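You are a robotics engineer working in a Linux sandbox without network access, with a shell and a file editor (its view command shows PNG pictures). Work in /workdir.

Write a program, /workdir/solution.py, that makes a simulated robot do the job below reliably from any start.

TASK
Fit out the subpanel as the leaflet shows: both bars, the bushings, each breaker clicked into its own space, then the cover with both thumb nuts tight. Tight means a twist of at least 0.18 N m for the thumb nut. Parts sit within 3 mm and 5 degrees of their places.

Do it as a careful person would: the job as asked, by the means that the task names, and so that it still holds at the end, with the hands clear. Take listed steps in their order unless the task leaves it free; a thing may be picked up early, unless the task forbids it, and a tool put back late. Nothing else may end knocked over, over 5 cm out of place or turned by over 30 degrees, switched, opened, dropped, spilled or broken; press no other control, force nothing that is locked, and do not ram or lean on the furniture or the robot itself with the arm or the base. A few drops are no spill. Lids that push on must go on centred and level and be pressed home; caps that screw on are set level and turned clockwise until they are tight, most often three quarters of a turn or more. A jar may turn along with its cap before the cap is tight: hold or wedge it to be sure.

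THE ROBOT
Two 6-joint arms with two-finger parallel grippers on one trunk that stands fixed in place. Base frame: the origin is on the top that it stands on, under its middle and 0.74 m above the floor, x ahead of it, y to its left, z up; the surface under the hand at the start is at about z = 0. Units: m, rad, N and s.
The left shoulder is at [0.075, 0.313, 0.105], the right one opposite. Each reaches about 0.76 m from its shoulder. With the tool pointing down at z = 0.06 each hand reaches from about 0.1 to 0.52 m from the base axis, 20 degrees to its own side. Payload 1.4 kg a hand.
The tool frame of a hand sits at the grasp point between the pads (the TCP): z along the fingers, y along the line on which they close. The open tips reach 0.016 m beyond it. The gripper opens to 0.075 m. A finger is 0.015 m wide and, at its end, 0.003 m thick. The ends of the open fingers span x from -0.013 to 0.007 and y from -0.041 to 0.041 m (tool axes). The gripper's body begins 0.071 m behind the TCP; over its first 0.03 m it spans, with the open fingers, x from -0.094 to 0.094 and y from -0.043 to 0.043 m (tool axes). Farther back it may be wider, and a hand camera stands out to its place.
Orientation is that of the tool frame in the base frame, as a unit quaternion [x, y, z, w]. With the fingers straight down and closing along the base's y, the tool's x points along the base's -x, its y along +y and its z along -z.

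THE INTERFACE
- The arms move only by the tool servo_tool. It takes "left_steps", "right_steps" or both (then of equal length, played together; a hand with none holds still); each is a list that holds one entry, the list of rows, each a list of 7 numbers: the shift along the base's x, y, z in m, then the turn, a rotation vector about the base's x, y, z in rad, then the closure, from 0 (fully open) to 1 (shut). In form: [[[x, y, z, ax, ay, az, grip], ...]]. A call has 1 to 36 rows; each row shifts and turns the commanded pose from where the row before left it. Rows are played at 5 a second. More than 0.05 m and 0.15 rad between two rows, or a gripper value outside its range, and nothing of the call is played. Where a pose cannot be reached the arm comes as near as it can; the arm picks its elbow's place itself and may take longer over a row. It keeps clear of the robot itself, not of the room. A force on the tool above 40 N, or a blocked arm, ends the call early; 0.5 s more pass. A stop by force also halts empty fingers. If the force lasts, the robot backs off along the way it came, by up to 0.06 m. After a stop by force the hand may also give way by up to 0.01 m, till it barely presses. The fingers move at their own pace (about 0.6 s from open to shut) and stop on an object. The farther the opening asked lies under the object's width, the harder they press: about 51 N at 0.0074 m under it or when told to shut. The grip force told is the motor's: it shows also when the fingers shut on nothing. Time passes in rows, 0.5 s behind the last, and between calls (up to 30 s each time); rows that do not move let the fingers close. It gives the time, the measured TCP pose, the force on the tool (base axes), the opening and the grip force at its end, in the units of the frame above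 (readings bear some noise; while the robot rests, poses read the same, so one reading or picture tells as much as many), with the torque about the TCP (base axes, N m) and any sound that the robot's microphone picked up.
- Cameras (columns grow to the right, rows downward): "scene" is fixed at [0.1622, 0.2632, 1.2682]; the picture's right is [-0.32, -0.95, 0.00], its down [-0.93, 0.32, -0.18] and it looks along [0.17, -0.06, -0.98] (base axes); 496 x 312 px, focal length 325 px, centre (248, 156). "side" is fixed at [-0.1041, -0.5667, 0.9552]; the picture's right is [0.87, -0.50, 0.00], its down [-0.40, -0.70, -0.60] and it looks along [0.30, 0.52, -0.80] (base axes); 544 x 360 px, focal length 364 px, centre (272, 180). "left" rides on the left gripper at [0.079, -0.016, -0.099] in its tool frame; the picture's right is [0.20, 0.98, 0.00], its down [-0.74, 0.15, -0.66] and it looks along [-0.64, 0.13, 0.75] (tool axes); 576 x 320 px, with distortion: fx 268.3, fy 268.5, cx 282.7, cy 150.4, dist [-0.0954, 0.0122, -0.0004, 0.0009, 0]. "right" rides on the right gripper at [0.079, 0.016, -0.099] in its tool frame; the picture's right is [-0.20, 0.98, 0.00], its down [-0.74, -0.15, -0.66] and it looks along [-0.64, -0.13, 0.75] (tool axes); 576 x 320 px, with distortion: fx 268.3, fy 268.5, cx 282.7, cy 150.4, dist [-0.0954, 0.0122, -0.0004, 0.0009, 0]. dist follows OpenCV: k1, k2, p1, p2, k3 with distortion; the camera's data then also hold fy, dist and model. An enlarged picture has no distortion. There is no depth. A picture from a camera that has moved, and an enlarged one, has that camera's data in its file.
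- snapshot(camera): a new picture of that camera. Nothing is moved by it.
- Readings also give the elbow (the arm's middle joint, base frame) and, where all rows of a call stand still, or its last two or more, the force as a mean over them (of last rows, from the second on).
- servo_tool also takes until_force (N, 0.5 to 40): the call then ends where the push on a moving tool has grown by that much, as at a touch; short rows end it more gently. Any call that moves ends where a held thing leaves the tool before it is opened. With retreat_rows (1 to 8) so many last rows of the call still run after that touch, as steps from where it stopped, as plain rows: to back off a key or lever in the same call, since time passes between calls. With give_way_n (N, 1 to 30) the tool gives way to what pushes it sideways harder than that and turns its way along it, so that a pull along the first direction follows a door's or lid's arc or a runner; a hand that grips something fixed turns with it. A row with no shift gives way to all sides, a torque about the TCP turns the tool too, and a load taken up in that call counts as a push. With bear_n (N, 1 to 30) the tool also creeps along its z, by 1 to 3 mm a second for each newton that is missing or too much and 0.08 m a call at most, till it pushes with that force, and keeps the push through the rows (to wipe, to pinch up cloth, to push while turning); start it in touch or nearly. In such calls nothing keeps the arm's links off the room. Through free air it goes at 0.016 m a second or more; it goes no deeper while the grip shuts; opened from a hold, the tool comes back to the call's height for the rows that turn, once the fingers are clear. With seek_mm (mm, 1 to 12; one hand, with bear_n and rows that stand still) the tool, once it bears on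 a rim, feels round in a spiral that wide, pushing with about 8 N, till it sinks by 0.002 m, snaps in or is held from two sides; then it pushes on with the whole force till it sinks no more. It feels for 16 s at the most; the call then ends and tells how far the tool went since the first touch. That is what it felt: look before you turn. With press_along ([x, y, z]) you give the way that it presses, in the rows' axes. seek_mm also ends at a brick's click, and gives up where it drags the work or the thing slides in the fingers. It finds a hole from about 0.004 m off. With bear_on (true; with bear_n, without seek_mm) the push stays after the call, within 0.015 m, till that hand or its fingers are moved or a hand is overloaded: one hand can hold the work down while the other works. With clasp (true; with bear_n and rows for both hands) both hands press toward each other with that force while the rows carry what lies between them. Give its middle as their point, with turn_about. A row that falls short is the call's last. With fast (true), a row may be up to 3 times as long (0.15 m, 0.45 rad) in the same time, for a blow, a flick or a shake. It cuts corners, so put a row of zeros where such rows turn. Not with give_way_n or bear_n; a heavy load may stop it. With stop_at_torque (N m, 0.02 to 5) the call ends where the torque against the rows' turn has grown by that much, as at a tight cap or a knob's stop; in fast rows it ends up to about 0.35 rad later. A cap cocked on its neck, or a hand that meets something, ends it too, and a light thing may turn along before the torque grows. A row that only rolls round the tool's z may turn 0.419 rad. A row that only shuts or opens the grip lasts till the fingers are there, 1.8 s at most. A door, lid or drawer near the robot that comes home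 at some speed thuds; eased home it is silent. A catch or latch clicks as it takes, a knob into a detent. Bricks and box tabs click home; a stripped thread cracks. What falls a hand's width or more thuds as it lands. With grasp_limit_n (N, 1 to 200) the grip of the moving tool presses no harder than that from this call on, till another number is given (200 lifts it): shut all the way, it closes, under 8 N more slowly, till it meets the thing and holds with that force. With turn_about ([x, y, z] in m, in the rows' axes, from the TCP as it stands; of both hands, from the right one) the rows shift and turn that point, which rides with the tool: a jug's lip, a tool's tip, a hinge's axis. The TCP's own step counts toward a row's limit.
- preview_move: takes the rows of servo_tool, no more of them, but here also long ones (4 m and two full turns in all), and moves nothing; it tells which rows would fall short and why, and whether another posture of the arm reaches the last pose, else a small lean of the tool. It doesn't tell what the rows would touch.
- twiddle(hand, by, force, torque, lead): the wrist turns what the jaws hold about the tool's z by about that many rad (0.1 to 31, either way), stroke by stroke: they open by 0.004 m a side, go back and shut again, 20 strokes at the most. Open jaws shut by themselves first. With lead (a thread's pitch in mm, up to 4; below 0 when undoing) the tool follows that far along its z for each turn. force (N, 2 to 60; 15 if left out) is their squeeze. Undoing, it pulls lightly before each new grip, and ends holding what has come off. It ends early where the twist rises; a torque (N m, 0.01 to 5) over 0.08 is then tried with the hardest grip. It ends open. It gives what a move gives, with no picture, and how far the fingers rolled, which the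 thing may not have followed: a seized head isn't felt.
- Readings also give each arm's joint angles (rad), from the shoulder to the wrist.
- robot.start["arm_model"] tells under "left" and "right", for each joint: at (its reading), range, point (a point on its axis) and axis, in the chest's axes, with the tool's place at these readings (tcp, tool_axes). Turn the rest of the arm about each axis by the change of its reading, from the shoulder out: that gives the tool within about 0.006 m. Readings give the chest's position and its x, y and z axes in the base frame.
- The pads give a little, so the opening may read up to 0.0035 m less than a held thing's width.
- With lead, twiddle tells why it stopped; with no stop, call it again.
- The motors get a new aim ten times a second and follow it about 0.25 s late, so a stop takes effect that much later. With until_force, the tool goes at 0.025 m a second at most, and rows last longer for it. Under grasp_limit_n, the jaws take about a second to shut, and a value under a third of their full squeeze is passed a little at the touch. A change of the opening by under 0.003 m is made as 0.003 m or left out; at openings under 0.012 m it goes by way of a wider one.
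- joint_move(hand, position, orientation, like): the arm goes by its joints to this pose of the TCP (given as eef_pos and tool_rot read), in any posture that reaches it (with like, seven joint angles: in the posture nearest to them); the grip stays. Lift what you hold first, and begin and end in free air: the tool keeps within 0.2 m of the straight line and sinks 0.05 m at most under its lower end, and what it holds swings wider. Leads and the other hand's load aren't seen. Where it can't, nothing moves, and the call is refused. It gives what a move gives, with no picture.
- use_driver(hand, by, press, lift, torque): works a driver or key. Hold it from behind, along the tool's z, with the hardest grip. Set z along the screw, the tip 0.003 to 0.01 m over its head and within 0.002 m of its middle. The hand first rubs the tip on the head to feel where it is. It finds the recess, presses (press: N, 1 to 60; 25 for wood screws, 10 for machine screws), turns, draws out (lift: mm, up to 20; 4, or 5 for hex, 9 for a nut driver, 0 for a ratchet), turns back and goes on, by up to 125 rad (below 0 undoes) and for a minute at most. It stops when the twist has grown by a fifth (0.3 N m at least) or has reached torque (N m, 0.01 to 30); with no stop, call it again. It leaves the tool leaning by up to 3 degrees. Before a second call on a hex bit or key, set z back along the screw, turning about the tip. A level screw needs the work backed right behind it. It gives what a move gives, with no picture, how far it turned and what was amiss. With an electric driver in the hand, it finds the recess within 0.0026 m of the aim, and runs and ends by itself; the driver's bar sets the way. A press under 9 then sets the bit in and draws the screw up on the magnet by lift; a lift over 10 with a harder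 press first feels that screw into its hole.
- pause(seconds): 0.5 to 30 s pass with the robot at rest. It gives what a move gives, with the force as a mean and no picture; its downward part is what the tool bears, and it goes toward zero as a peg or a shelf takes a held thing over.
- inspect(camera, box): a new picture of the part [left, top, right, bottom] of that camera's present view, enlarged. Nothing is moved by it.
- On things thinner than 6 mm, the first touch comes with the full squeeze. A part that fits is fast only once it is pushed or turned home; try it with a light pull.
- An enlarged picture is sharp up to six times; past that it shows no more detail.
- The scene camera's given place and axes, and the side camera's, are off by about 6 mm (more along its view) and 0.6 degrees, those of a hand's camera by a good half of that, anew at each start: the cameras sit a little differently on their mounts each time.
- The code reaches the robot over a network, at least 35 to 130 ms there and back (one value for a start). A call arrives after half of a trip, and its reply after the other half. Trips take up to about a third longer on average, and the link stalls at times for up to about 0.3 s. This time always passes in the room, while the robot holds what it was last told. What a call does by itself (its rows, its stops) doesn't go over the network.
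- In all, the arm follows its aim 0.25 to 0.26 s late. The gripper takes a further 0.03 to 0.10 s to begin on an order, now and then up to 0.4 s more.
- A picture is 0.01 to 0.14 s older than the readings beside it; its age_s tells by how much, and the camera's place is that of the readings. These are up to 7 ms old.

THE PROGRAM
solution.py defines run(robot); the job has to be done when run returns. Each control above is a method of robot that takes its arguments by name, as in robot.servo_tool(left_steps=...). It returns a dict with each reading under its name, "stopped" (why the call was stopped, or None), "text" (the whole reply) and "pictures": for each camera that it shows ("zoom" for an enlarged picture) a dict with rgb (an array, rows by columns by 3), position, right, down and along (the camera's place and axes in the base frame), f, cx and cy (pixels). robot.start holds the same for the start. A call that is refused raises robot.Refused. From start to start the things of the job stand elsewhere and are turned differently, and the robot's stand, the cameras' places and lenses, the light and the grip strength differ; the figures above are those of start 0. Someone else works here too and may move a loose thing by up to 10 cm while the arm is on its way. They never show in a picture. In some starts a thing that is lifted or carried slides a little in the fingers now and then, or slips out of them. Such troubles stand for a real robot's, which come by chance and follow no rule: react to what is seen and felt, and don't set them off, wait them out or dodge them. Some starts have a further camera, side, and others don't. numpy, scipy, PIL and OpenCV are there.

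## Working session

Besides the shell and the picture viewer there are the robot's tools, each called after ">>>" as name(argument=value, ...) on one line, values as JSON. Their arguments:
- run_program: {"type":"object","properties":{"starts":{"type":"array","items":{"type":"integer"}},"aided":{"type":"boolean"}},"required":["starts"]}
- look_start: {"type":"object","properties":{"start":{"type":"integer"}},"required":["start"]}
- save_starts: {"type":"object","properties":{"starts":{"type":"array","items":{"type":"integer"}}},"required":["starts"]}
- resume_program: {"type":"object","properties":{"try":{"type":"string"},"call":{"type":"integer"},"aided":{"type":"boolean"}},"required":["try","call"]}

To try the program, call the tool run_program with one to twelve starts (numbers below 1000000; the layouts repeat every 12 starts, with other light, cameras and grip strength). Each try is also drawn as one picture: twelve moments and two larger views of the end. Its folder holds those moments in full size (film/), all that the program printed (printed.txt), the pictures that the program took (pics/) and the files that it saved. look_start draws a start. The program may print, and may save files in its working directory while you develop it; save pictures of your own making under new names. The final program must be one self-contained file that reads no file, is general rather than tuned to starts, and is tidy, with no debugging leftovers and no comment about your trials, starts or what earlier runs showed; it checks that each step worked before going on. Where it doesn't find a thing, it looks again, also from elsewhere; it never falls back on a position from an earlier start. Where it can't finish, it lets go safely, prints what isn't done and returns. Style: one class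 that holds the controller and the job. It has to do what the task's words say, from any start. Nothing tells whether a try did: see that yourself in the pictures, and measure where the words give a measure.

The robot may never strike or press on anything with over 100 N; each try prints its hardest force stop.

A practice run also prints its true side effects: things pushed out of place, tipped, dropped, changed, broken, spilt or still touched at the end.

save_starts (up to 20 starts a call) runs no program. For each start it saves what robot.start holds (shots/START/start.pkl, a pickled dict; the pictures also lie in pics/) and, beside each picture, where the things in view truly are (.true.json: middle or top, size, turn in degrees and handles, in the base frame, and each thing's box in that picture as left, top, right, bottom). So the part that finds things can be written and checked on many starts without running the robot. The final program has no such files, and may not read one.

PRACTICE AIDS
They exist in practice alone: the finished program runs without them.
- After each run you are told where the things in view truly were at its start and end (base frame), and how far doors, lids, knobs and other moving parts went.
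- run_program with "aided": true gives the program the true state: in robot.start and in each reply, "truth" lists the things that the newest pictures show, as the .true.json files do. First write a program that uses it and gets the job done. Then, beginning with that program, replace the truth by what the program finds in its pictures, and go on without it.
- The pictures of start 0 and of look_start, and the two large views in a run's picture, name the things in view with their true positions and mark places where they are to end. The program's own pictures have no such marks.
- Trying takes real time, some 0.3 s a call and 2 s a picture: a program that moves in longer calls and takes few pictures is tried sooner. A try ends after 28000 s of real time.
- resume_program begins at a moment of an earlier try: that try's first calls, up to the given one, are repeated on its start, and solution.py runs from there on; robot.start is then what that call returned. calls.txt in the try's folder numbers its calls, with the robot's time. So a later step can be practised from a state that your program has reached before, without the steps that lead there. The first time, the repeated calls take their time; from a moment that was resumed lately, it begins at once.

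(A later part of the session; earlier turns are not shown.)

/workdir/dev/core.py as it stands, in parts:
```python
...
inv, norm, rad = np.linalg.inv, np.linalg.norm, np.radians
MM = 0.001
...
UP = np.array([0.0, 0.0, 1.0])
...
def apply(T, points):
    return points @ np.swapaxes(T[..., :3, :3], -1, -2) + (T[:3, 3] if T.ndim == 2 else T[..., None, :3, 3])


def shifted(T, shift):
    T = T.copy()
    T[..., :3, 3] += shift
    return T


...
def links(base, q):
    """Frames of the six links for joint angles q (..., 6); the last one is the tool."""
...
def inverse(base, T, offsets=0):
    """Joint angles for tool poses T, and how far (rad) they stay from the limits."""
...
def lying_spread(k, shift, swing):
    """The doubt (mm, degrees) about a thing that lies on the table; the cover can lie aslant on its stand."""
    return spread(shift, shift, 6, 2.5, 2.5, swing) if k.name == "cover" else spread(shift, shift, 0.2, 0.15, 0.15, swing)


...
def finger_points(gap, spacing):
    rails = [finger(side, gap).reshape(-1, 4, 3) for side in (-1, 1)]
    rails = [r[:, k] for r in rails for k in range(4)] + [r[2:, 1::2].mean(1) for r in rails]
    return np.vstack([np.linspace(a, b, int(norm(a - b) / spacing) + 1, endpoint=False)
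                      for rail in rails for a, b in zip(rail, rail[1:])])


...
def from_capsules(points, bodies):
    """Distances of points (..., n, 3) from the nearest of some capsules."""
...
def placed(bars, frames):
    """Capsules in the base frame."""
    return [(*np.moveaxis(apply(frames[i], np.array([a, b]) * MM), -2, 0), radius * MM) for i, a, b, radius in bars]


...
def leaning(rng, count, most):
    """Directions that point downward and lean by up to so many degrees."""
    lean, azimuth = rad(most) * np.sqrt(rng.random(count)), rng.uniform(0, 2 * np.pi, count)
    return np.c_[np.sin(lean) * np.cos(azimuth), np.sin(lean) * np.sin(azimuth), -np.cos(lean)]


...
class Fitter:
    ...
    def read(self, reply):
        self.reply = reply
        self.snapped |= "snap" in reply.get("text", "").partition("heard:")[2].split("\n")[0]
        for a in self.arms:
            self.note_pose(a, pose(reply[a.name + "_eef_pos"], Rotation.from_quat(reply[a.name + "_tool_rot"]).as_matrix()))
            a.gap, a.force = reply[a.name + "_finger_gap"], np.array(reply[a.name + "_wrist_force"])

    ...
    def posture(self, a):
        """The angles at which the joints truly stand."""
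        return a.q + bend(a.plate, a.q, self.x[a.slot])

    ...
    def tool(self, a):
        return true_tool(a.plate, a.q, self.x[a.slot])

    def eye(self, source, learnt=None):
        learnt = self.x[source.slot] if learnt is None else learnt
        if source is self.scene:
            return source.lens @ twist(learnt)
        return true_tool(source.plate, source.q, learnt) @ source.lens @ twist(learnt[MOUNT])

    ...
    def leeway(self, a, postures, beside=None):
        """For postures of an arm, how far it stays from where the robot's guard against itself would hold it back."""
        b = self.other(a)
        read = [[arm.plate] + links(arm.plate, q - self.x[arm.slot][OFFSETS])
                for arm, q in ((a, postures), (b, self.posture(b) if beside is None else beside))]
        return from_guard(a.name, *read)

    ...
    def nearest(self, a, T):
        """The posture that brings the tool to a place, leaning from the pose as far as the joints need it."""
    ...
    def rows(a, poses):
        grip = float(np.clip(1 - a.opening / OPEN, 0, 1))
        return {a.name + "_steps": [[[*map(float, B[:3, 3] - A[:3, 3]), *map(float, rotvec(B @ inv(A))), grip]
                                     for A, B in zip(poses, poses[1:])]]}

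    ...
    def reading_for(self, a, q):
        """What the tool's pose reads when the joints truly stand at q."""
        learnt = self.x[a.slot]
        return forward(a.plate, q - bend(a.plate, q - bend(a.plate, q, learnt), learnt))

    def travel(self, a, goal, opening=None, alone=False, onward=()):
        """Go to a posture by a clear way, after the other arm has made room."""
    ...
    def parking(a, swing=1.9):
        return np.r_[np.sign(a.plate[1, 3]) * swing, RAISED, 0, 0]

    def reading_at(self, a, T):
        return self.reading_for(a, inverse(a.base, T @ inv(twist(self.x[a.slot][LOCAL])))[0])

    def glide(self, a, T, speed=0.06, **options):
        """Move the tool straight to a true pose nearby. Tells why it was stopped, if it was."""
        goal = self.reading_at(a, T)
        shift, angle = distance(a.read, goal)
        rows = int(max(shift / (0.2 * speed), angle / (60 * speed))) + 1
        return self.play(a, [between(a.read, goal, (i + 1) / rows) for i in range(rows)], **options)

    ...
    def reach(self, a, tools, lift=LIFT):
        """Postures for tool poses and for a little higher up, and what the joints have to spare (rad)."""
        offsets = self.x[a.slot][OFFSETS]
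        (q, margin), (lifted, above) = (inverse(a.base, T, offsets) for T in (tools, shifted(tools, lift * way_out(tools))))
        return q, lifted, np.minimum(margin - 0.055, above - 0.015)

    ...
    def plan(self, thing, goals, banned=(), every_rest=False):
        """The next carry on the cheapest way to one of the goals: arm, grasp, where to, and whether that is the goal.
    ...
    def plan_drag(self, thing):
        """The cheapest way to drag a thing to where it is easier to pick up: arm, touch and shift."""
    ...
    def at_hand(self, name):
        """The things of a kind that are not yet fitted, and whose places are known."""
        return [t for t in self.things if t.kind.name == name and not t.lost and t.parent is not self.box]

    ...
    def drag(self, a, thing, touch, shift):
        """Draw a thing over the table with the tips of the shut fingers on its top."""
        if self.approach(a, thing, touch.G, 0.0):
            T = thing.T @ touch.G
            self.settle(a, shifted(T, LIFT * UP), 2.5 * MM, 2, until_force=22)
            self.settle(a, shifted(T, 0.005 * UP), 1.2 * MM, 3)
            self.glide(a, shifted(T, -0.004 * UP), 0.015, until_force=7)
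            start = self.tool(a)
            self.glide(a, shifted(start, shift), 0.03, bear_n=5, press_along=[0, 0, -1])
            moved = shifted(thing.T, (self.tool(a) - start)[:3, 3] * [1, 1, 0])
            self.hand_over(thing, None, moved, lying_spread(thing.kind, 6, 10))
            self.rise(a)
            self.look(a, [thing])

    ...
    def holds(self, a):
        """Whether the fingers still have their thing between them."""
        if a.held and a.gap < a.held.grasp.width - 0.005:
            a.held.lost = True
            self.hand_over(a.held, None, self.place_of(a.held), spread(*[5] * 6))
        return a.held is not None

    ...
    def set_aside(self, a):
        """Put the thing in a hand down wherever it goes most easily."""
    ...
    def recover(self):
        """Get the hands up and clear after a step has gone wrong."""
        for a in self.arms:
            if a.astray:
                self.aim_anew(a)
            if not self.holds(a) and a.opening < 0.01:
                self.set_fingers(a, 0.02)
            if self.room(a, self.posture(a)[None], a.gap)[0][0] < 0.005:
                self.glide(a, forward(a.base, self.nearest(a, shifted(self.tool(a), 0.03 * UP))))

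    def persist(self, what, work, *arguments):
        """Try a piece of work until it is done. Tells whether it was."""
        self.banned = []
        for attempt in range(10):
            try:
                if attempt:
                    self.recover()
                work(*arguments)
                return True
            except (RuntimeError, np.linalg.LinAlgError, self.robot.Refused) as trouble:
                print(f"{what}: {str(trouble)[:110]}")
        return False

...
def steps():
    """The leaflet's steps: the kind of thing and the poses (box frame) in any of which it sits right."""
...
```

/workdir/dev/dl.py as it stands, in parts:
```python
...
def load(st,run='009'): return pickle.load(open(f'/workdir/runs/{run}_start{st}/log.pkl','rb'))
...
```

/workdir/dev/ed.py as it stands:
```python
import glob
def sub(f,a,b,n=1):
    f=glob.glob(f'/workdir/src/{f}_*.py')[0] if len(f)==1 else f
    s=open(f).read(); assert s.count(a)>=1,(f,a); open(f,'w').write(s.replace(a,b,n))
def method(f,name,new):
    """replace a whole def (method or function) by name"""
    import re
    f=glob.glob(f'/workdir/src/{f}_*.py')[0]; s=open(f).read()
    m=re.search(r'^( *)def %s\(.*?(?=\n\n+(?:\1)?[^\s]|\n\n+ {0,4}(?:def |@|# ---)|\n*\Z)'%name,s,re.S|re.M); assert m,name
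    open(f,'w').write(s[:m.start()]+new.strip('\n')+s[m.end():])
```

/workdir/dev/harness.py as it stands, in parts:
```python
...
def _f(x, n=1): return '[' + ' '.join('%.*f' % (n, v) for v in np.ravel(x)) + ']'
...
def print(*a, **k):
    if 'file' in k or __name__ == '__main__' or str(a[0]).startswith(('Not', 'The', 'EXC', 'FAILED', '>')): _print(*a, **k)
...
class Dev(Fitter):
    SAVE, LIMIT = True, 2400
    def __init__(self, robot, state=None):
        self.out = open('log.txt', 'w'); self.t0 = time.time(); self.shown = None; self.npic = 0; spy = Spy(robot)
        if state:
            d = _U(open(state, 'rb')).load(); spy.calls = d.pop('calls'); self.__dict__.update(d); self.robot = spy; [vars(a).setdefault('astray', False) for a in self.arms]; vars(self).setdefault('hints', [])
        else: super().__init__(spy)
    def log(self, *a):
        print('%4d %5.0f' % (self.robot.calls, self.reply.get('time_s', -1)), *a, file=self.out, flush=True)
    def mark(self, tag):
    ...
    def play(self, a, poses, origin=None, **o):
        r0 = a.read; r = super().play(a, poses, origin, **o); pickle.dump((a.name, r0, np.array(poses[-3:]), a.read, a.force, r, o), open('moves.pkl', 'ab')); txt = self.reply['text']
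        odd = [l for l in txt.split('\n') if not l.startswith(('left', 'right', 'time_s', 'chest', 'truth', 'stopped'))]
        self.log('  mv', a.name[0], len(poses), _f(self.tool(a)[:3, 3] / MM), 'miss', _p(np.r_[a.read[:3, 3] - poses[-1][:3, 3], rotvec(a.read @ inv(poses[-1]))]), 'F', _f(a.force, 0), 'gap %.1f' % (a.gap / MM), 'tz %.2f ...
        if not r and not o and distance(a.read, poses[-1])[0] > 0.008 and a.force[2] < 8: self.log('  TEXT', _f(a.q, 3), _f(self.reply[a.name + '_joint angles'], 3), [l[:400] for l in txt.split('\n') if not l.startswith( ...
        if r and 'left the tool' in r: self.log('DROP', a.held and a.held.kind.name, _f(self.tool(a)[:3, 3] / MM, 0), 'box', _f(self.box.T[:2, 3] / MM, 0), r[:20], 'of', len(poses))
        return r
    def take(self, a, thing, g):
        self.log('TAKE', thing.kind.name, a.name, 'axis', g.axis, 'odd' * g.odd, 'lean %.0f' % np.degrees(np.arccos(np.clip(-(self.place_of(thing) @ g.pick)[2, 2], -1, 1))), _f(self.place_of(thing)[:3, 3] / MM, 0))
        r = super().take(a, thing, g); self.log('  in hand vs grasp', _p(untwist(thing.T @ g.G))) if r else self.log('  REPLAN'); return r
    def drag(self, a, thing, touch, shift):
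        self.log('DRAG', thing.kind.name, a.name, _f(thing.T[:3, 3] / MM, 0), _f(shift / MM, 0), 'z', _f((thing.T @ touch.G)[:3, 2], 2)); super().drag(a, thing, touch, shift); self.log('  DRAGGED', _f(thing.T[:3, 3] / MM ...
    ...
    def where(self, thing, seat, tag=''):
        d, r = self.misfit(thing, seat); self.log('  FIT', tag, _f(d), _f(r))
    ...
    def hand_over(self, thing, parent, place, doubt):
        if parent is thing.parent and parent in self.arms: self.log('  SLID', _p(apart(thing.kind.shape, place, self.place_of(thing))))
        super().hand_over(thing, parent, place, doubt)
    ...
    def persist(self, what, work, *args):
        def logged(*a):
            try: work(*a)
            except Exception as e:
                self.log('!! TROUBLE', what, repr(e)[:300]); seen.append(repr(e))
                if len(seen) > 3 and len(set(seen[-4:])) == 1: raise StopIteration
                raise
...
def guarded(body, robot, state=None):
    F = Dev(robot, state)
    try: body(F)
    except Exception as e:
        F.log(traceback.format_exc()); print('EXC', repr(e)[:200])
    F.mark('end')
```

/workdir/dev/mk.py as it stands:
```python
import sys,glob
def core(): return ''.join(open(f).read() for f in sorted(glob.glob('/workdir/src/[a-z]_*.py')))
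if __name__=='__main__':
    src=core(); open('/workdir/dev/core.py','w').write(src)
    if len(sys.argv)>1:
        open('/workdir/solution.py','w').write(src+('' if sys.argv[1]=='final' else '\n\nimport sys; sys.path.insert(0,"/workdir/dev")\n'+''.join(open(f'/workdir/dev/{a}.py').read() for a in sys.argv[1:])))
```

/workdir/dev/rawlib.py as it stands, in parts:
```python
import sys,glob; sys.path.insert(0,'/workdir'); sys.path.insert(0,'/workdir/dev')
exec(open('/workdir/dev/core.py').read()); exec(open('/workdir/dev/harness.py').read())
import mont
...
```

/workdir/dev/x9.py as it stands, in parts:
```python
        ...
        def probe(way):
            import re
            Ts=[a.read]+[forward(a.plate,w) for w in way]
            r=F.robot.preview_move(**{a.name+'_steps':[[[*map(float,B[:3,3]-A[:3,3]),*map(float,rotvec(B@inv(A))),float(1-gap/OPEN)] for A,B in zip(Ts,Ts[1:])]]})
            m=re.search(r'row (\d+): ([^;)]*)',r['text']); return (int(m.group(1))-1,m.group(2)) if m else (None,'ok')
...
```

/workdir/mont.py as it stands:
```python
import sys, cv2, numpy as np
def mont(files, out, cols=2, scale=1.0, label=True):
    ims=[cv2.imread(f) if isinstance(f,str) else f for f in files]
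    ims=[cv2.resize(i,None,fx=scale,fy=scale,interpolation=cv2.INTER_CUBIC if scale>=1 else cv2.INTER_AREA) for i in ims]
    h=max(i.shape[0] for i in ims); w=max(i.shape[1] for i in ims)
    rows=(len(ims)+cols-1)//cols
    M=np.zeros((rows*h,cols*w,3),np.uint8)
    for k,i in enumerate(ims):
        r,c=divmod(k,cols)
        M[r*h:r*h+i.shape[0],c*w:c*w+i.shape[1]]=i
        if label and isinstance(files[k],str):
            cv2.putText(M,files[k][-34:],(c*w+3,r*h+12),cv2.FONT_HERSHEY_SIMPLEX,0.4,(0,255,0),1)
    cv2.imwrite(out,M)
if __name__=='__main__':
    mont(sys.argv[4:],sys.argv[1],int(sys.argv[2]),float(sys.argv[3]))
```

```bash
cd /workdir/dev; cat x9.py; cat t_keep3.py | head -40; ls /workdir/runs/03[012]*/*.pkl | grep -v state | head
```

```text
def body(F):
    rows={}
    for a in F.arms:
        q0=a.q; up=np.r_[q0[0],RAISED,0,0]; way=list(np.linspace(q0,up,9)[1:])+list(np.linspace(up,F.parking(a),19)[1:])
        Ts=[a.read]+[forward(a.plate,q) for q in way]
        rows[a.name+'_steps']=[[[*map(float,B[:3,3]-A[:3,3]),*map(float,rotvec(B@inv(A))),0.] for A,B in zip(Ts,Ts[1:])]]
    F.read(F.robot.servo_tool(**rows,fast=True))
    rng=np.random.default_rng(int(abs(F.reply['right_eef_pos'][0])*1e4)); out=[]; t0=time.time()
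    while time.time()-t0<900:
        a=F.arms[rng.integers(2)]; s=np.sign(a.plate[1,3]); n=400
        p=np.c_[rng.uniform(-.1,.45,n),s*rng.uniform(-.35,.6,n),rng.uniform(.02,.14,n)]
        T=turn(2,rng.uniform(0,6.3,n))@turn(0,rad(65)*np.sqrt(rng.random(n)))@turn(2,rng.uniform(0,6.3,n))@DOWN; T[:,:3,3]=p
        q,m=inverse(a.plate,T); q=q[m>0.06]
        if not len(q): continue
        gap=rng.choice([0.02,0.035,0.05,0.07]); a.base=a.plate; b=F.other(a); b.base=b.plate
        room,low=F.room(a,q,gap,beside=b.q,most=.05); q=q[(room<0.02)&(room>-0.03)&(low>0.012)]
        def probe(way):
            import re
            Ts=[a.read]+[forward(a.plate,w) for w in way]
            r=F.robot.preview_move(**{a.name+'_steps':[[[*map(float,B[:3,3]-A[:3,3]),*map(float,rotvec(B@inv(A))),float(1-gap/OPEN)] for A,B in zip(Ts,Ts[1:])]]})
            m=re.search(r'row (\d+): ([^;)]*)',r['text']); return (int(m.group(1))-1,m.group(2)) if m else (None,'ok')
        for goal in q[:3]:
            up=np.r_[goal[0],-0.1,1.2,1.2,0,goal[5]]; swing=np.linspace(a.q,up,11)[1:]; down=np.linspace(up,goal,27)[1:]
            k,why=probe(np.vstack([swing,down]))
            if k is None: out.append((a.name,goal,None,gap,b.q,why))
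            elif k>11:
                g,h=down[k-11],down[k-10]; fine=np.linspace(g,h+(h-g)*.2,13)[1:]
                k,why=probe(np.vstack([swing,np.linspace(up,g,15)[1:],fine]))
                if k is not None and k>=24: out.append((a.name,np.vstack([g,fine])[k-24],fine[k-24],gap,b.q,why))
    pickle.dump((out,[a.plate for a in F.arms]),open('probe.pkl','wb')); print(len(out))
def run(robot): guarded(body,robot)
__name__='x'
exec(open('/workdir/dev/t_keep2.py').read())
from scipy.optimize import least_squares
# moving: frame, a, b, radius, mode (0 plain, 1 mirrored+gap, 2 mirrored, 3 lens side)
GAP=GAP*0+.075
M=[(6,(0,3,14),(0,20,-55),5,1),(6,(-5,3,12),(-85,15,-55),5,1),(6,(-85,45,-65),(0,45,-65),12,2),(6,(-44,0,-90),(-44,0,-166),30,0),(6,(84,16,-110),(70,12,-120),12,3),(3,(0,0,0),(0,0,74),35,0),(2,(-55,0,45),(0,0,252),32,0)]
S=[(-1,(0,0,0),(0,0,50),50),(0,(20,-15,105),(20,15,105),50),(1,(0,0,40),(0,0,264),40),(-2,(-20,0,0),(-20,0,30),70),(-2,(20,0,0),(-180,0,600),25),(2,(0,0,0),(-55,0,45),50)]
x0=np.array([[*m[1],*m[2],m[3]] for m in M]+[[*s[1],*s[2],s[3]] for s in S],float)
def segseg(p,q,a,b):
    u,v,w=q-p,b-a,p-a; A,B,C,Dd,E=[np.einsum('...i,...i',x,y) for x,y in((u,u),(u,v),(v,v),(u,w),(v,w))]; A=A+1e-12; C=C+1e-12
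    s=((B*E-C*Dd)/(A*C-B*B+1e-14)).clip(0,1); t=((B*s+E)/C).clip(0,1); s=((B*t-Dd)/A).clip(0,1)
    return norm(w+s[...,None]*u-t[...,None]*v,axis=-1)
def tf(T,p): return np.einsum('nij,nj->ni',T[:,:3,:3],np.broadcast_to(p,(len(T),3)))+T[:,:3,3]
I=np.tile(np.eye(4),(N,1,1))
def mov(i,x):
    f,mode=M[i][0],M[i][4]; o=[]
    for sg in ((1,-1) if mode in(1,2) else (1,)):
        e=[]
        for p in (x[:3],x[3:6]):
            p=np.tile(p*MM,(N,1)); p[:,1]=(p[:,1]+GAP/2*(mode==1))*sg*(SIDE if mode==3 else 1); e.append(tf(fr[f],p))
        o.append((*e,x[6]*MM))
    return o
def sta(j,x):
    f=S[j][0]; Ts=[I] if f==-2 else [PA,PB] if f==-1 else [fr[f],th[f]] if f<2 else [th[f]]
    return [(tf(T,x[:3]*MM),tf(T,x[3:6]*MM),x[6]*MM,f>-2 and f<2 and n==0) for n,T in enumerate(Ts)]
def pair(i,m,s): return np.min([segseg(p,q,a,b)-r-R+(own and M[i][0]<6) for p,q,r in m for a,b,R,own in s],0)
def table(x):
    ms=[mov(i,x[i]) for i in range(len(M))]; ss=[sta(j,x[len(M)+j]) for j in range(len(S))]
    return np.array([[pair(i,m,s) for s in ss] for i,m in enumerate(ms)]),ms,ss
def res(T): d=T.min((0,1))*1e3; return np.where(Y>0,d,np.minimum(d,0))
x=x0.copy()
for it in range(60):
    T,ms,ss=table(x); r=res(T); J=np.zeros((N,x.size))
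    for k in range(len(x)):
        for c in range(7):
            y=x[k].copy(); y[c]+=.05; T2=T.copy()
            if k<len(M): m=mov(k,y); T2[k]=[pair(k,m,s) for s in ss]
            else: s=sta(k-len(M),y); T2[:,k-len(M)]=[pair(i,m,s) for i,m in enumerate(ms)]
            J[:,7*k+c]=(res(T2)-r)/.05
    w=1/(1+(r/max(4,15*.9**it))**2); H=J.T@(J*w[:,None]); x-=np.linalg.solve(H+np.eye(x.size)*(.02+1.5*.9**it),J.T@(w*r)+.02*(x-x0).ravel()).reshape(x.shape)
/workdir/runs/030_start120/probe.pkl
/workdir/runs/031_start120/probe.pkl
/workdir/runs/031_start122/probe.pkl
/workdir/runs/032_start108/tips.pkl
/workdir/runs/032_start111/tips.pkl
/workdir/runs/032_start115/tips.pkl
```

```bash
cd /workdir/dev; cat > /tmp/e4.py <<'EOF'
import sys; sys.path.insert(0,'/workdir/dev')
from ed import *
sub('h','''            start = self.tool(a)
            self.glide(a, shifted(start, shift), 0.03, bear_n=5, press_along=[0, 0, -1])
            moved = shifted(thing.T, (self.tool(a) - start)[:3, 3] * [1, 1, 0])
            self.hand_over(thing, None, moved, lying_spread(thing.kind, 6, 10))
''','''            start, aim = self.tool(a), self.reading_at(a, shifted(self.tool(a), shift))
            stopped = self.glide(a, shifted(start, shift), 0.03, bear_n=5, press_along=[0, 0, -1])
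            moved = shifted(thing.T, (self.tool(a) - start)[:3, 3] * [1, 1, 0])
            self.hand_over(thing, None, moved, lying_spread(thing.kind, 6, 10))
            self.play(a, [a.read], None if stopped else aim)
''')
sub('h','for attempt in range(10):','for attempt in range(20):')
sub('h','if not self.holds(a) and a.opening < 0.01:','if not self.holds(a) and a.opening < 0.01 < a.gap:')
sub('/workdir/dev/harness.py','if len(seen) > 3 and len(set(seen[-4:])) == 1','if len(seen) >= self.SAME and len(set(seen[-self.SAME:])) == 1')
sub('/workdir/dev/harness.py','SAVE, LIMIT = True, 2400','SAVE, LIMIT, SAME = True, 2600, 6')
EOF
python3 /tmp/e4.py; cat > x7.py <<'EOF'
def body(F):
    F.SAME=15
    def one():
        th=min(F.at_hand('nut'),key=lambda t:t.T[0,3]); m=F.plan_drag(th); F.drag(m.arm,m.thing,m.touch,m.shift)
        a=F.arms[1]; c=F.plan(th,[F.box.T@s for s in steps()[-1][1]]); F.take(c.arm,th,c.grasp); F.set_aside(c.arm)
    F.persist('drag',one)
def run(robot): guarded(body,robot,'/workdir/runs/033_start142/state_105.pkl')
EOF
python3 mk.py harness x7
```

```text
(no output)
```

>>> resume_program(try="033_start142", call=105, aided=true)

```text
start 142: the program ran to its end; ended at 225 s after 6 calls; force stops 0; side effects: none; picture: runs/035_start142/film.png
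truly, at the start (base frame, m): neutral bar middle [0.352, 0.245, 0.008], turned 142.0 degrees; ground bar middle [0.574, -0.039, 0.008], turned -7.0 degrees; cable bushing middle [0.511, 0.014, 0.013], turned 105.0 degrees; cable bushing middle [0.42, -0.367, 0.013], turned -109.0 degrees; cable bushing middle [0.449, -0.287, 0.013], turned 121.0 degrees; subpanel cover middle [0.235, 0.011, 0.02], turned -167.0 degrees; orange double breaker middle [0.212, -0.808, 0.025], turned -131.0 degrees; yellow breaker middle [0.292, -0.503, 0.012], turned 175.0 degrees; white breaker middle [0.396, -0.644, 0.012], turned 84.0 degrees; blue breaker middle [0.296, -0.595, 0.012], turned 98.0 degrees; yellow breaker middle [0.355, -0.799, 0.012], turned -64.0 degrees; yellow breaker middle [0.117, -0.697, 0.012], turned 175.0 degrees; white breaker middle [0.099, -0.557, 0.012], turned -104.0 degrees; thumb nut middle [0.123, -0.373, 0.008], turned 149.0 degrees; thumb nut middle [0.43, -0.487, 0.008], turned 102.0 degrees
truly, at the end (base frame, m): neutral bar middle [0.352, 0.245, 0.008], turned 142.0 degrees; ground bar middle [0.574, -0.039, 0.008], turned -7.0 degrees; cable bushing middle [0.511, 0.014, 0.013], turned 105.0 degrees; cable bushing middle [0.42, -0.367, 0.013], turned -109.0 degrees; cable bushing middle [0.449, -0.287, 0.013], turned 121.0 degrees; subpanel cover middle [0.235, 0.011, 0.02], turned -167.0 degrees; orange double breaker middle [0.212, -0.808, 0.025], turned -131.0 degrees; yellow breaker middle [0.292, -0.503, 0.012], turned 175.0 degrees; white breaker middle [0.396, -0.644, 0.012], turned 84.0 degrees; blue breaker middle [0.296, -0.595, 0.012], turned 98.0 degrees; yellow breaker middle [0.355, -0.799, 0.012], turned -64.0 degrees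; yellow breaker middle [0.117, -0.697, 0.012], turned 175.0 degrees; white breaker middle [0.099, -0.557, 0.012], turned -104.0 degrees; thumb nut middle [0.123, -0.373, 0.008], turned 149.0 degrees; thumb nut middle [0.43, -0.487, 0.008], turned 102.0 degrees
EXC AttributeError("'NoneType' object has no attribute 'arm'")
```

```bash
cd /workdir; grep -v "obs\|PIC\|RECOV\|TEXT" runs/035_start142/log.txt | cut -c1-170 | head -50
```

```text
 105   211 STEP drag
 105   211 DRAG nut right [125 -373 0] [-0 -100 0] z [0.56 0.37 -0.74]
 106   218   mv l 18 [-32.9 555.2 259.3] miss [2.0 -1.3 2.0][-0.3 -1.1 0.1] F [2 -2 -2] gap 75.0    
 107   219   mv r 1 [-14.0 -559.9 253.4] miss [-0.5 0.2 0.0][0.0 -0.0 -0.1] F [-0 0 0] gap 0.0    
 108   219   HELDBACK 1 of 28 leeway 7.2
 108   219 !! TROUBLE drag RuntimeError('the right arm finds no clear way')
 108   219 DRAG nut right [125 -373 0] [-0 -100 0] z [0.70 0.29 -0.66]
 109   219   HELDBACK 1 of 22 leeway -3.0
 109   219 !! TROUBLE drag RuntimeError('the right arm finds no clear way')
 109   219 DRAG nut right [125 -373 0] [-0 -60 0] z [0.54 0.53 -0.65]
 110   219   HELDBACK 1 of 21 leeway -0.9
 110   219 !! TROUBLE drag RuntimeError('the right arm finds no clear way')
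 110   219 DRAG nut right [125 -373 0] [-0 -60 0] z [-0.09 0.64 -0.77]
 111   219   HELDBACK 1 of 24 leeway -1.7
 111   219 !! TROUBLE drag RuntimeError('the right arm finds no clear way')
 111   219 !! TROUBLE drag AttributeError("'NoneType' object has no attribute 'arm'")
 111   219 Traceback (most recent call last):
  File "solution.py", line 2350, in guarded
    try: body(F)
         ~~~~^^^
  File "solution.py", line 2359, in body
    F.persist('drag',one)
    ~~~~~~~~~^^^^^^^^^^^^
  File "solution.py", line 2342, in persist
    try: r = super().persist(what, logged, *args)
             ~~~~~~~~~~~~~~~^^^^^^^^^^^^^^^^^^^^^
  File "solution.py", line 2169, in persist
    work(*arguments)
    ~~~~^^^^^^^^^^^^
  File "solution.py", line 2336, in logged
    try: work(*a)
         ~~~~^^^^
  File "solution.py", line 2357, in one
    th=min(F.at_hand('nut'),key=lambda t:t.T[0,3]); m=F.plan_drag(th); F.drag(m.arm,m.thing,m.touch,m.shift)
                                                                              ^^^^^
AttributeError: 'NoneType' object has no attribute 'arm'

 111   219 == MARK end real 18 cpu 12 pics 0 rss 228
```

```bash
cd /workdir/dev; cat > x7.py <<'EOF'
def body(F):
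    a=F.arms[1]; F.travel(a,F.parking(a,1.4)); th=min(F.at_hand('nut'),key=lambda t:t.T[0,3]); rng=np.random.default_rng(1); n=150000
    z=leaning(rng,n,62); y=np.cross(z,rng.normal(size=(n,3))); y/=norm(y,axis=1)[:,None]
    T=np.tile(np.eye(4),(n,1,1)); T[:,:3,:3]=np.stack([np.cross(y,z),y,z],-1); touch=rng.random(n)<0.6
    ang=rng.uniform(0,6.3,n); r=0.010*np.sqrt(rng.random(n))
    tips=np.where(touch[:,None],np.c_[r*np.cos(ang),r*np.sin(ang),0.015+0.003*np.abs(y[:,2])+0.006*np.abs(T[:,2,0])],np.outer(0.004+0.016*np.abs(y[:,2]),UP)+T[:,:3,0]*rng.uniform(-.004,.004,(n,1)))
    T[:,:3,3]=th.T[:3,3]+tips-T[:,:3,:3]@[-0.001,0,0.016]
    q,ql,m=F.reach(a,T); ok=np.flatnonzero((m>-0.02)&(touch|(np.abs(y[:,2])<0.6)))
    l=np.concatenate([F.leeway(a,q[o]) for o in np.array_split(ok,40)]); ok=ok[l>-0.012]
    lee=F.leeway; F.leeway=lambda a,Q,b=None:np.ones(len(Q))
    room=np.concatenate([F.room(a,q[o],np.where(touch[o],0,0.032),th)[0] for o in np.array_split(ok,40)]); del F.leeway
    ok,room=ok[room>0],room[room>0]; print('>',len(ok),touch[ok].sum()); out=[]; t0=time.time()
    for j,ro in zip(ok,room):
        if time.time()-t0>420: break
        way=[F.nearest(a,shifted(T[j],d*np.array([0.1,-0.5,1]))) for d in (0.12,0.08,0.04,0.02,0.01)]+[q[j]]
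        way=np.vstack([np.linspace(F.posture(a),way[0],8)[1:],way[1:]])
        text=F.robot.preview_move(**F.rows(a,[a.read]+[F.reading_for(a,w) for w in way]))['text']
        s=re.findall(r'row (\d+): the arm would meet',text)
        out.append((touch[j],T[j],inverse(a.plate,F.reading_for(a,q[j]))[0],F.leeway(a,q[j][None])[0],ro,[int(i) for i in s],text[:300]))
    pickle.dump(out,open('near.pkl','wb'))
def run(robot): guarded(body,robot,'/workdir/runs/033_start142/state_105.pkl')
EOF
sed -i 's/SAVE, LIMIT, SAME = True, 2600, 6/SAVE, LIMIT, SAME = True, 2600, 6/' harness.py; python3 mk.py harness x7
```

```text
(no output)
```

>>> resume_program(try="033_start142", call=105)

```text
start 142: the program ran to its end; ended at 417 s after 1117 calls; force stops 0; side effects: none; picture: runs/036_start142/film.png
truly, at the start (base frame, m): neutral bar middle [0.352, 0.245, 0.008], turned 142.0 degrees; ground bar middle [0.574, -0.039, 0.008], turned -7.0 degrees; cable bushing middle [0.511, 0.014, 0.013], turned 105.0 degrees; cable bushing middle [0.42, -0.367, 0.013], turned -109.0 degrees; cable bushing middle [0.449, -0.287, 0.013], turned 121.0 degrees; subpanel cover middle [0.235, 0.011, 0.02], turned -167.0 degrees; orange double breaker middle [0.212, -0.808, 0.025], turned -131.0 degrees; yellow breaker middle [0.292, -0.503, 0.012], turned 175.0 degrees; white breaker middle [0.396, -0.644, 0.012], turned 84.0 degrees; blue breaker middle [0.296, -0.595, 0.012], turned 98.0 degrees; yellow breaker middle [0.355, -0.799, 0.012], turned -64.0 degrees; yellow breaker middle [0.117, -0.697, 0.012], turned 175.0 degrees; white breaker middle [0.099, -0.557, 0.012], turned -104.0 degrees; thumb nut middle [0.123, -0.373, 0.008], turned 149.0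 degrees; thumb nut middle [0.43, -0.487, 0.008], turned 102.0 degrees
truly, at the end (base frame, m): neutral bar middle [0.352, 0.245, 0.008], turned 142.0 degrees; ground bar middle [0.574, -0.039, 0.008], turned -7.0 degrees; cable bushing middle [0.511, 0.014, 0.013], turned 105.0 degrees; cable bushing middle [0.42, -0.367, 0.013], turned -109.0 degrees; cable bushing middle [0.449, -0.287, 0.013], turned 121.0 degrees; subpanel cover middle [0.235, 0.011, 0.02], turned -167.0 degrees; orange double breaker middle [0.212, -0.808, 0.025], turned -131.0 degrees; yellow breaker middle [0.292, -0.503, 0.012], turned 175.0 degrees; white breaker middle [0.396, -0.644, 0.012], turned 84.0 degrees; blue breaker middle [0.296, -0.595, 0.012], turned 98.0 degrees; yellow breaker middle [0.355, -0.799, 0.012], turned -64.0 degrees; yellow breaker middle [0.117, -0.697, 0.012], turned 175.0 degrees; white breaker middle [0.099, -0.557, 0.012], turned -104.0 degrees; thumb nut middle [0.123, -0.373, 0.008], turned 149.0 degrees; thumb nut middle [0.43, -0.487, 0.008], turned 102.0 degrees
> 1115 1046
```

```bash
cd /workdir/dev; cat > /tmp/n6.py <<'EOF'
exec(open('/workdir/dev/rawlib.py').read())
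o=pickle.load(open('/workdir/runs/036_start142/near.pkl','rb')); print(len(o))
l=np.array([x[3] for x in o])/MM; ok=np.array([not x[5] for x in o]); t=np.array([x[0] for x in o])
for lo in range(-12,12,3): s=(l>=lo)&(l<lo+3); print(lo,s.sum(),ok[s].sum(),'grasps',(s&~t).sum(),(ok&s&~t).sum())
for x in sorted([x for x in o if not x[5]],key=lambda x:-x[3])[:8]: print(x[0],'z',_f(x[1][:3,2],2),'x',_f(x[1][:3,0],2),'tip',_f(apply(x[1],np.array([-1,0,16])*MM)/MM,0),'lee %.1f room %.1f'%(x[3]/MM,x[4]/MM))
print([x[6] for x in o if x[5]][:2])
EOF
python3 /tmp/n6.py
```

```text
1115
-12 398 20 grasps 44 0
-9 295 11 grasps 16 0
-6 186 13 grasps 7 0
-3 138 8 grasps 2 0
0 66 8 grasps 0 0
3 26 2 grasps 0 0
6 5 0 grasps 0 0
9 1 0 grasps 0 0
True z [0.49 0.32 -0.81] x [-0.75 0.63 -0.21] tip [132 -377 18] lee 4.3 room 1.0
True z [0.45 0.39 -0.80] x [-0.72 0.69 -0.06] tip [128 -381 17] lee 3.5 room 0.0
True z [0.51 0.50 -0.70] x [-0.72 0.69 -0.04] tip [127 -380 17] lee 3.0 room 1.7
True z [0.61 0.54 -0.58] x [-0.66 0.75 0.01] tip [127 -381 18] lee 2.6 room 4.2
True z [0.47 0.23 -0.85] x [-0.71 0.68 -0.21] tip [132 -379 18] lee 2.6 room 0.9
True z [0.47 0.49 -0.73] x [-0.73 0.68 -0.01] tip [123 -380 17] lee 1.8 room 1.3
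True z [0.33 0.25 -0.91] x [-0.76 0.64 -0.10] tip [122 -382 17] lee 1.8 room 0.0
True z [0.48 0.45 -0.75] x [-0.67 0.74 0.01] tip [126 -383 17] lee 1.3 room 0.6
["right hand would fall short: row 10, 11, 12 (row 10: the arm would meet the robot's body; short by 0.004 m and 0.017 rad; no clear posture reaches the last pose from here)", "right hand would fall short: row 11, 12 (row 11: the arm would meet the robot's body; short by 0.01 m and 0.0 rad; no clear posture reaches the last pose from here)"]
```

```bash
cd /workdir/dev; head -12 t_keep2.py; cat > /tmp/n7.py <<'EOF'
exec(open('/workdir/dev/rawlib.py').read())
from scipy.spatial import ConvexHull
Q,Y,S=[],[],[]   # Y: 0 boundary, 1 pass, -1 fail
for p in glob.glob('/workdir/runs/03[01]_*/probe.pkl'):
    o,pl=pickle.load(open(p,'rb'))
    for name,g,h,gap,bq,why_ in o:
        Q.append(g if h is None else (g+h)/2); Y.append(1 if h is None else 0); S.append(name)
n0=len(Q)
for x in pickle.load(open('/workdir/runs/036_start142/near.pkl','rb')):
    if x[5] and x[5][-1]<12 and len(x[5])==1 and x[5][0]<8: continue
    Q.append(x[2]); Y.append(-1 if x[5] else 1); S.append('right')
Q,Y,S=np.array(Q),np.array(Y),np.array(S); new=np.arange(len(Q))>=n0
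fr=links(np.eye(4),Q); tip=fr[6][:,:3,3]
near=(norm(tip[:,:2],axis=1)<0.2)&(np.abs(tip[:,1])<0.17)
print(n0,len(Q),near.sum(),[(near&~new&(Y==y)).sum() for y in(0,1)])
pickle.dump((Q[near],Y[near],S[near],new[near]),open('/tmp/guard.pkl','wb'))
Q,Y,S,new=Q[near],Y[near],S[near],new[near]; fr=links(np.eye(4),Q)
# picture: lowest-distance finger points for boundary / pass / fail, in the plate frame
P=apply(fr[6],finger_points(0.075,0.004))
im=np.full((600,1400,3),255,np.uint8)
for sel,col in ((Y==1,(0,160,0)),):
    p=P[sel].reshape(-1,3)/MM
    for k,(lo,hi) in enumerate(((0,30),(30,60),(60,90),(90,120))):
        s=p[(np.abs(p[:,1])>=lo)&(np.abs(p[:,1])<hi)]
        u=(s[:,0]*2+k*350+60).astype(int); v=(500-s[:,2]*3).astype(int); ok=(s[:,0]>-25)&(s[:,0]<140)&(v>=0)&(v<600); im[v[ok],u[ok]]=col
        for x in range(0,141,20): cv2.line(im,(x*2+k*350+60,500),(x*2+k*350+60,510),(0,0,0))
        for z in range(0,161,20): cv2.line(im,(k*350+55,500-3*z),(k*350+65,500-3*z),(0,0,0))
cv2.imwrite('/workdir/v/a.png',im)
EOF
python3 /tmp/n7.py
```

```text
exec(open('/workdir/dev/rawlib.py').read())
import collections
D=[]
for s in (120,122):
    out,plates=pickle.load(open(f'/workdir/runs/031_start{s}/probe.pkl','rb'))
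    for name,g,h,gap,bq,why in out:
        n=HANDS.index(name); D.append((plates[n],plates[1-n],g if h is None else (g+h)/2,bq,gap,lens_side(name),0 if h is None else 1 if 'body' in why else 2 if 'other' in why else 3))
PA,PB,Q,BQ,GAP,SIDE,Y=[np.array(x) for x in zip(*D)]
fr=links(PA,Q); th=links(PB,BQ); at=[f[:,:3,3] for f in fr]; bt=[f[:,:3,3] for f in th]; N=len(Y)
if __name__=='__main__':
    print(collections.Counter(Y),PA[0,:3,3],PA[-1,:3,3])
    im=np.full((1000,1300,3),255,np.uint8)Traceback (most recent call last):
  File "/tmp/n7.py", line 6, in <module>
    for name,g,h,gap,bq,why_ in o:
        ^^^^^^^^^^^^^^^^^^^^
ValueError: not enough values to unpack (expected 6, got 5)
```

```bash
cd /workdir/dev; sed -i 's#03\[01\]_#031_#' /tmp/n7.py; python3 /tmp/n7.py
```

```text
4288 5403 2899 [np.int64(764), np.int64(1020)]
```

View /workdir/v/a.png

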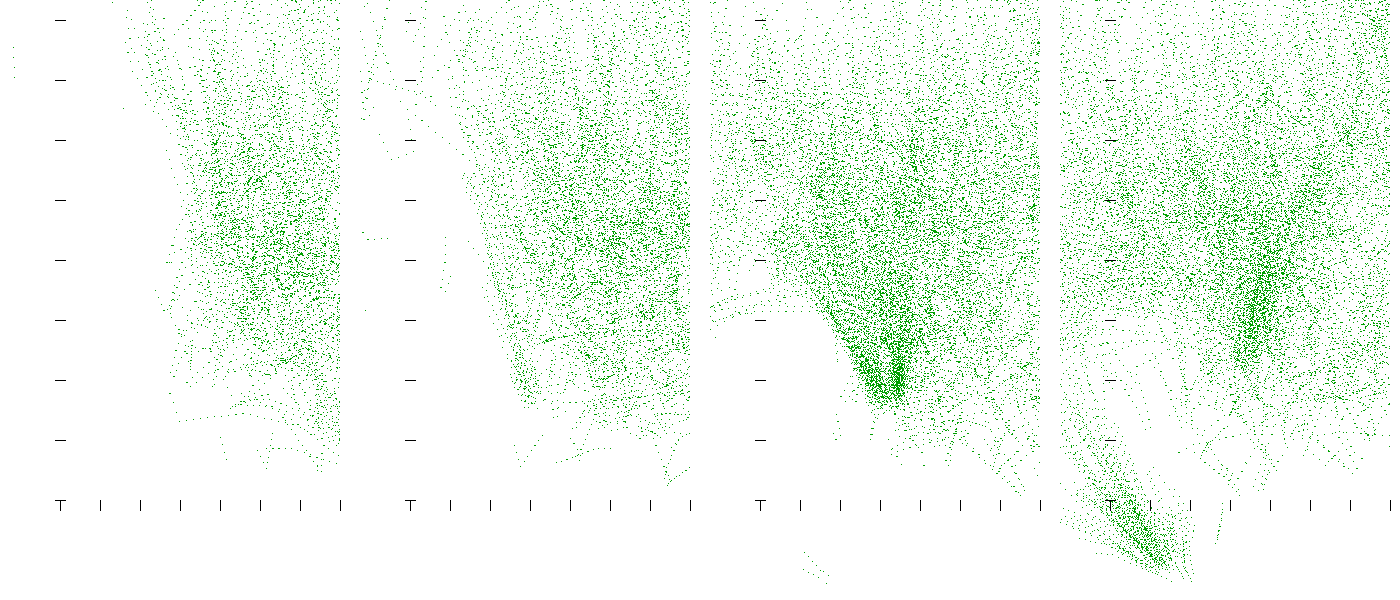

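```bash
cd /workdir/dev; cat > /tmp/n8.py <<'EOF'
exec(open('/workdir/dev/rawlib.py').read())
Q,Y,S,new=pickle.load(open('/tmp/guard.pkl','rb')); N=len(Q); fr=[np.tile(np.eye(4),(N,1,1))]+links(np.eye(4),Q); side=np.where(S=='right',1,-1)
def tf(T,p): return np.einsum('nij,n...j->n...i',T[:,:3,:3],p)+T[:,None,:3,3]
ts=np.linspace(0,1,5)[:,None]
H0=np.array([(1,37.5,14,2,59.5,-62,0),(-6,37.5,2,-87,56.5,-61,0),(-80,46,-65,-6,46,-65,10),(83,18,-112,-44,0,-112,8),(-44,0,-90,-44,0,-177,21),(83,18,-112,84,18,-105,12)],float)
B0=np.array([38,90,20,40,14, 8,0,110,20,0,104,55, 10,0,17,-13,0,256,44, 0,0,50,0,0,60,50],float)
def hand(h):
    P,R=[],[]
    for i,b in enumerate(h):
        p=b[:3]+ts*(b[3:6]-b[:3])
        for s in ((1,-1) if i<3 else (0,)):
            pp=np.tile(p,(N,1,1)); pp[...,1]*=(s if s else side[:,None]); P.append(pp); R+= [b[6]]*len(p)
    return tf(fr[7],np.concatenate(P,1)*MM),np.array(R)*MM
def parts(P,R,b):
    d=np.abs(P-[0,0,b[2]*MM])-b[[0,1,3]]*MM; o=[norm(np.maximum(d,0),axis=-1)+np.minimum(d.max(-1),0)-b[4]*MM]
    for f,c in ((1,b[5:12]),(2,b[12:19]),(0,b[19:26])): o.append(from_capsules(P,placed([(f,c[:3],c[3:6],c[6])],fr)))
    return (np.array(o)-R).min(-1)/MM
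def dist(x): return parts(*hand(x[:H0.size].reshape(H0.shape)),x[H0.size:]).min(0)
def res(d): return np.where(Y==0,d,np.where(Y>0,np.minimum(d,0),np.maximum(d,0)))
x0=np.r_[H0.ravel(),B0]; x=x0.copy()
for it in range(25):
    r=res(dist(x)); J=np.array([(res(dist(x+.05*e))-r)/.05 for e in np.eye(len(x))]).T
    w=1/(1+(r/max(2,10*.88**it))**2); x-=np.linalg.solve(J.T@(J*w[:,None])+np.eye(len(x))*(.03+1.5*.85**it),J.T@(w*r)+.03*(x-x0))
d=dist(x); r=res(d)
print(np.round(x[:H0.size].reshape(H0.shape)).astype(int).tolist()); print(np.round(x[H0.size:]).astype(int).tolist())
for nm,s in(('boundary',Y==0),('pass old',(Y>0)&~new),('pass new',(Y>0)&new),('fail new',Y<0)): print(nm,s.sum(),_f(np.percentile(d[s],[1,5,25,50,75,95,99])))
print(np.bincount(parts(*hand(x[:H0.size].reshape(H0.shape)),x[H0.size:]).argmin(0)[Y==0]))
EOF
time python3 /tmp/n8.py
```

```text
[[2, 38, 7, 3, 52, -61, -1], [-11, 36, 6, -84, 61, -64, -4], [-84, 50, -68, -3, 51, -65, 6], [80, 18, -112, -45, 0, -112, 3], [-44, 0, -90, -43, 0, -177, 20], [80, 19, -117, 74, 17, -109, 9]]
[28, 96, 31, 18, 21, 11, 0, 117, 24, 1, 106, 51, 14, -1, 30, -33, 5, 252, 45, 0, 0, 50, 0, 0, 60, 50]
boundary 764 [-6.7 -3.3 -1.1 0.1 1.2 3.5 5.6]
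pass old 1020 [-3.0 -0.1 5.5 10.4 17.2 25.7 31.3]
pass new 62 [-1.4 -0.6 0.4 1.5 3.4 5.6 6.8]
fail new 1053 [-20.0 -17.6 -13.4 -9.9 -5.9 -1.0 1.1]
[154 349 261]
real	2m14.312s
user	2m6.211s
sys	0m9.278s
```

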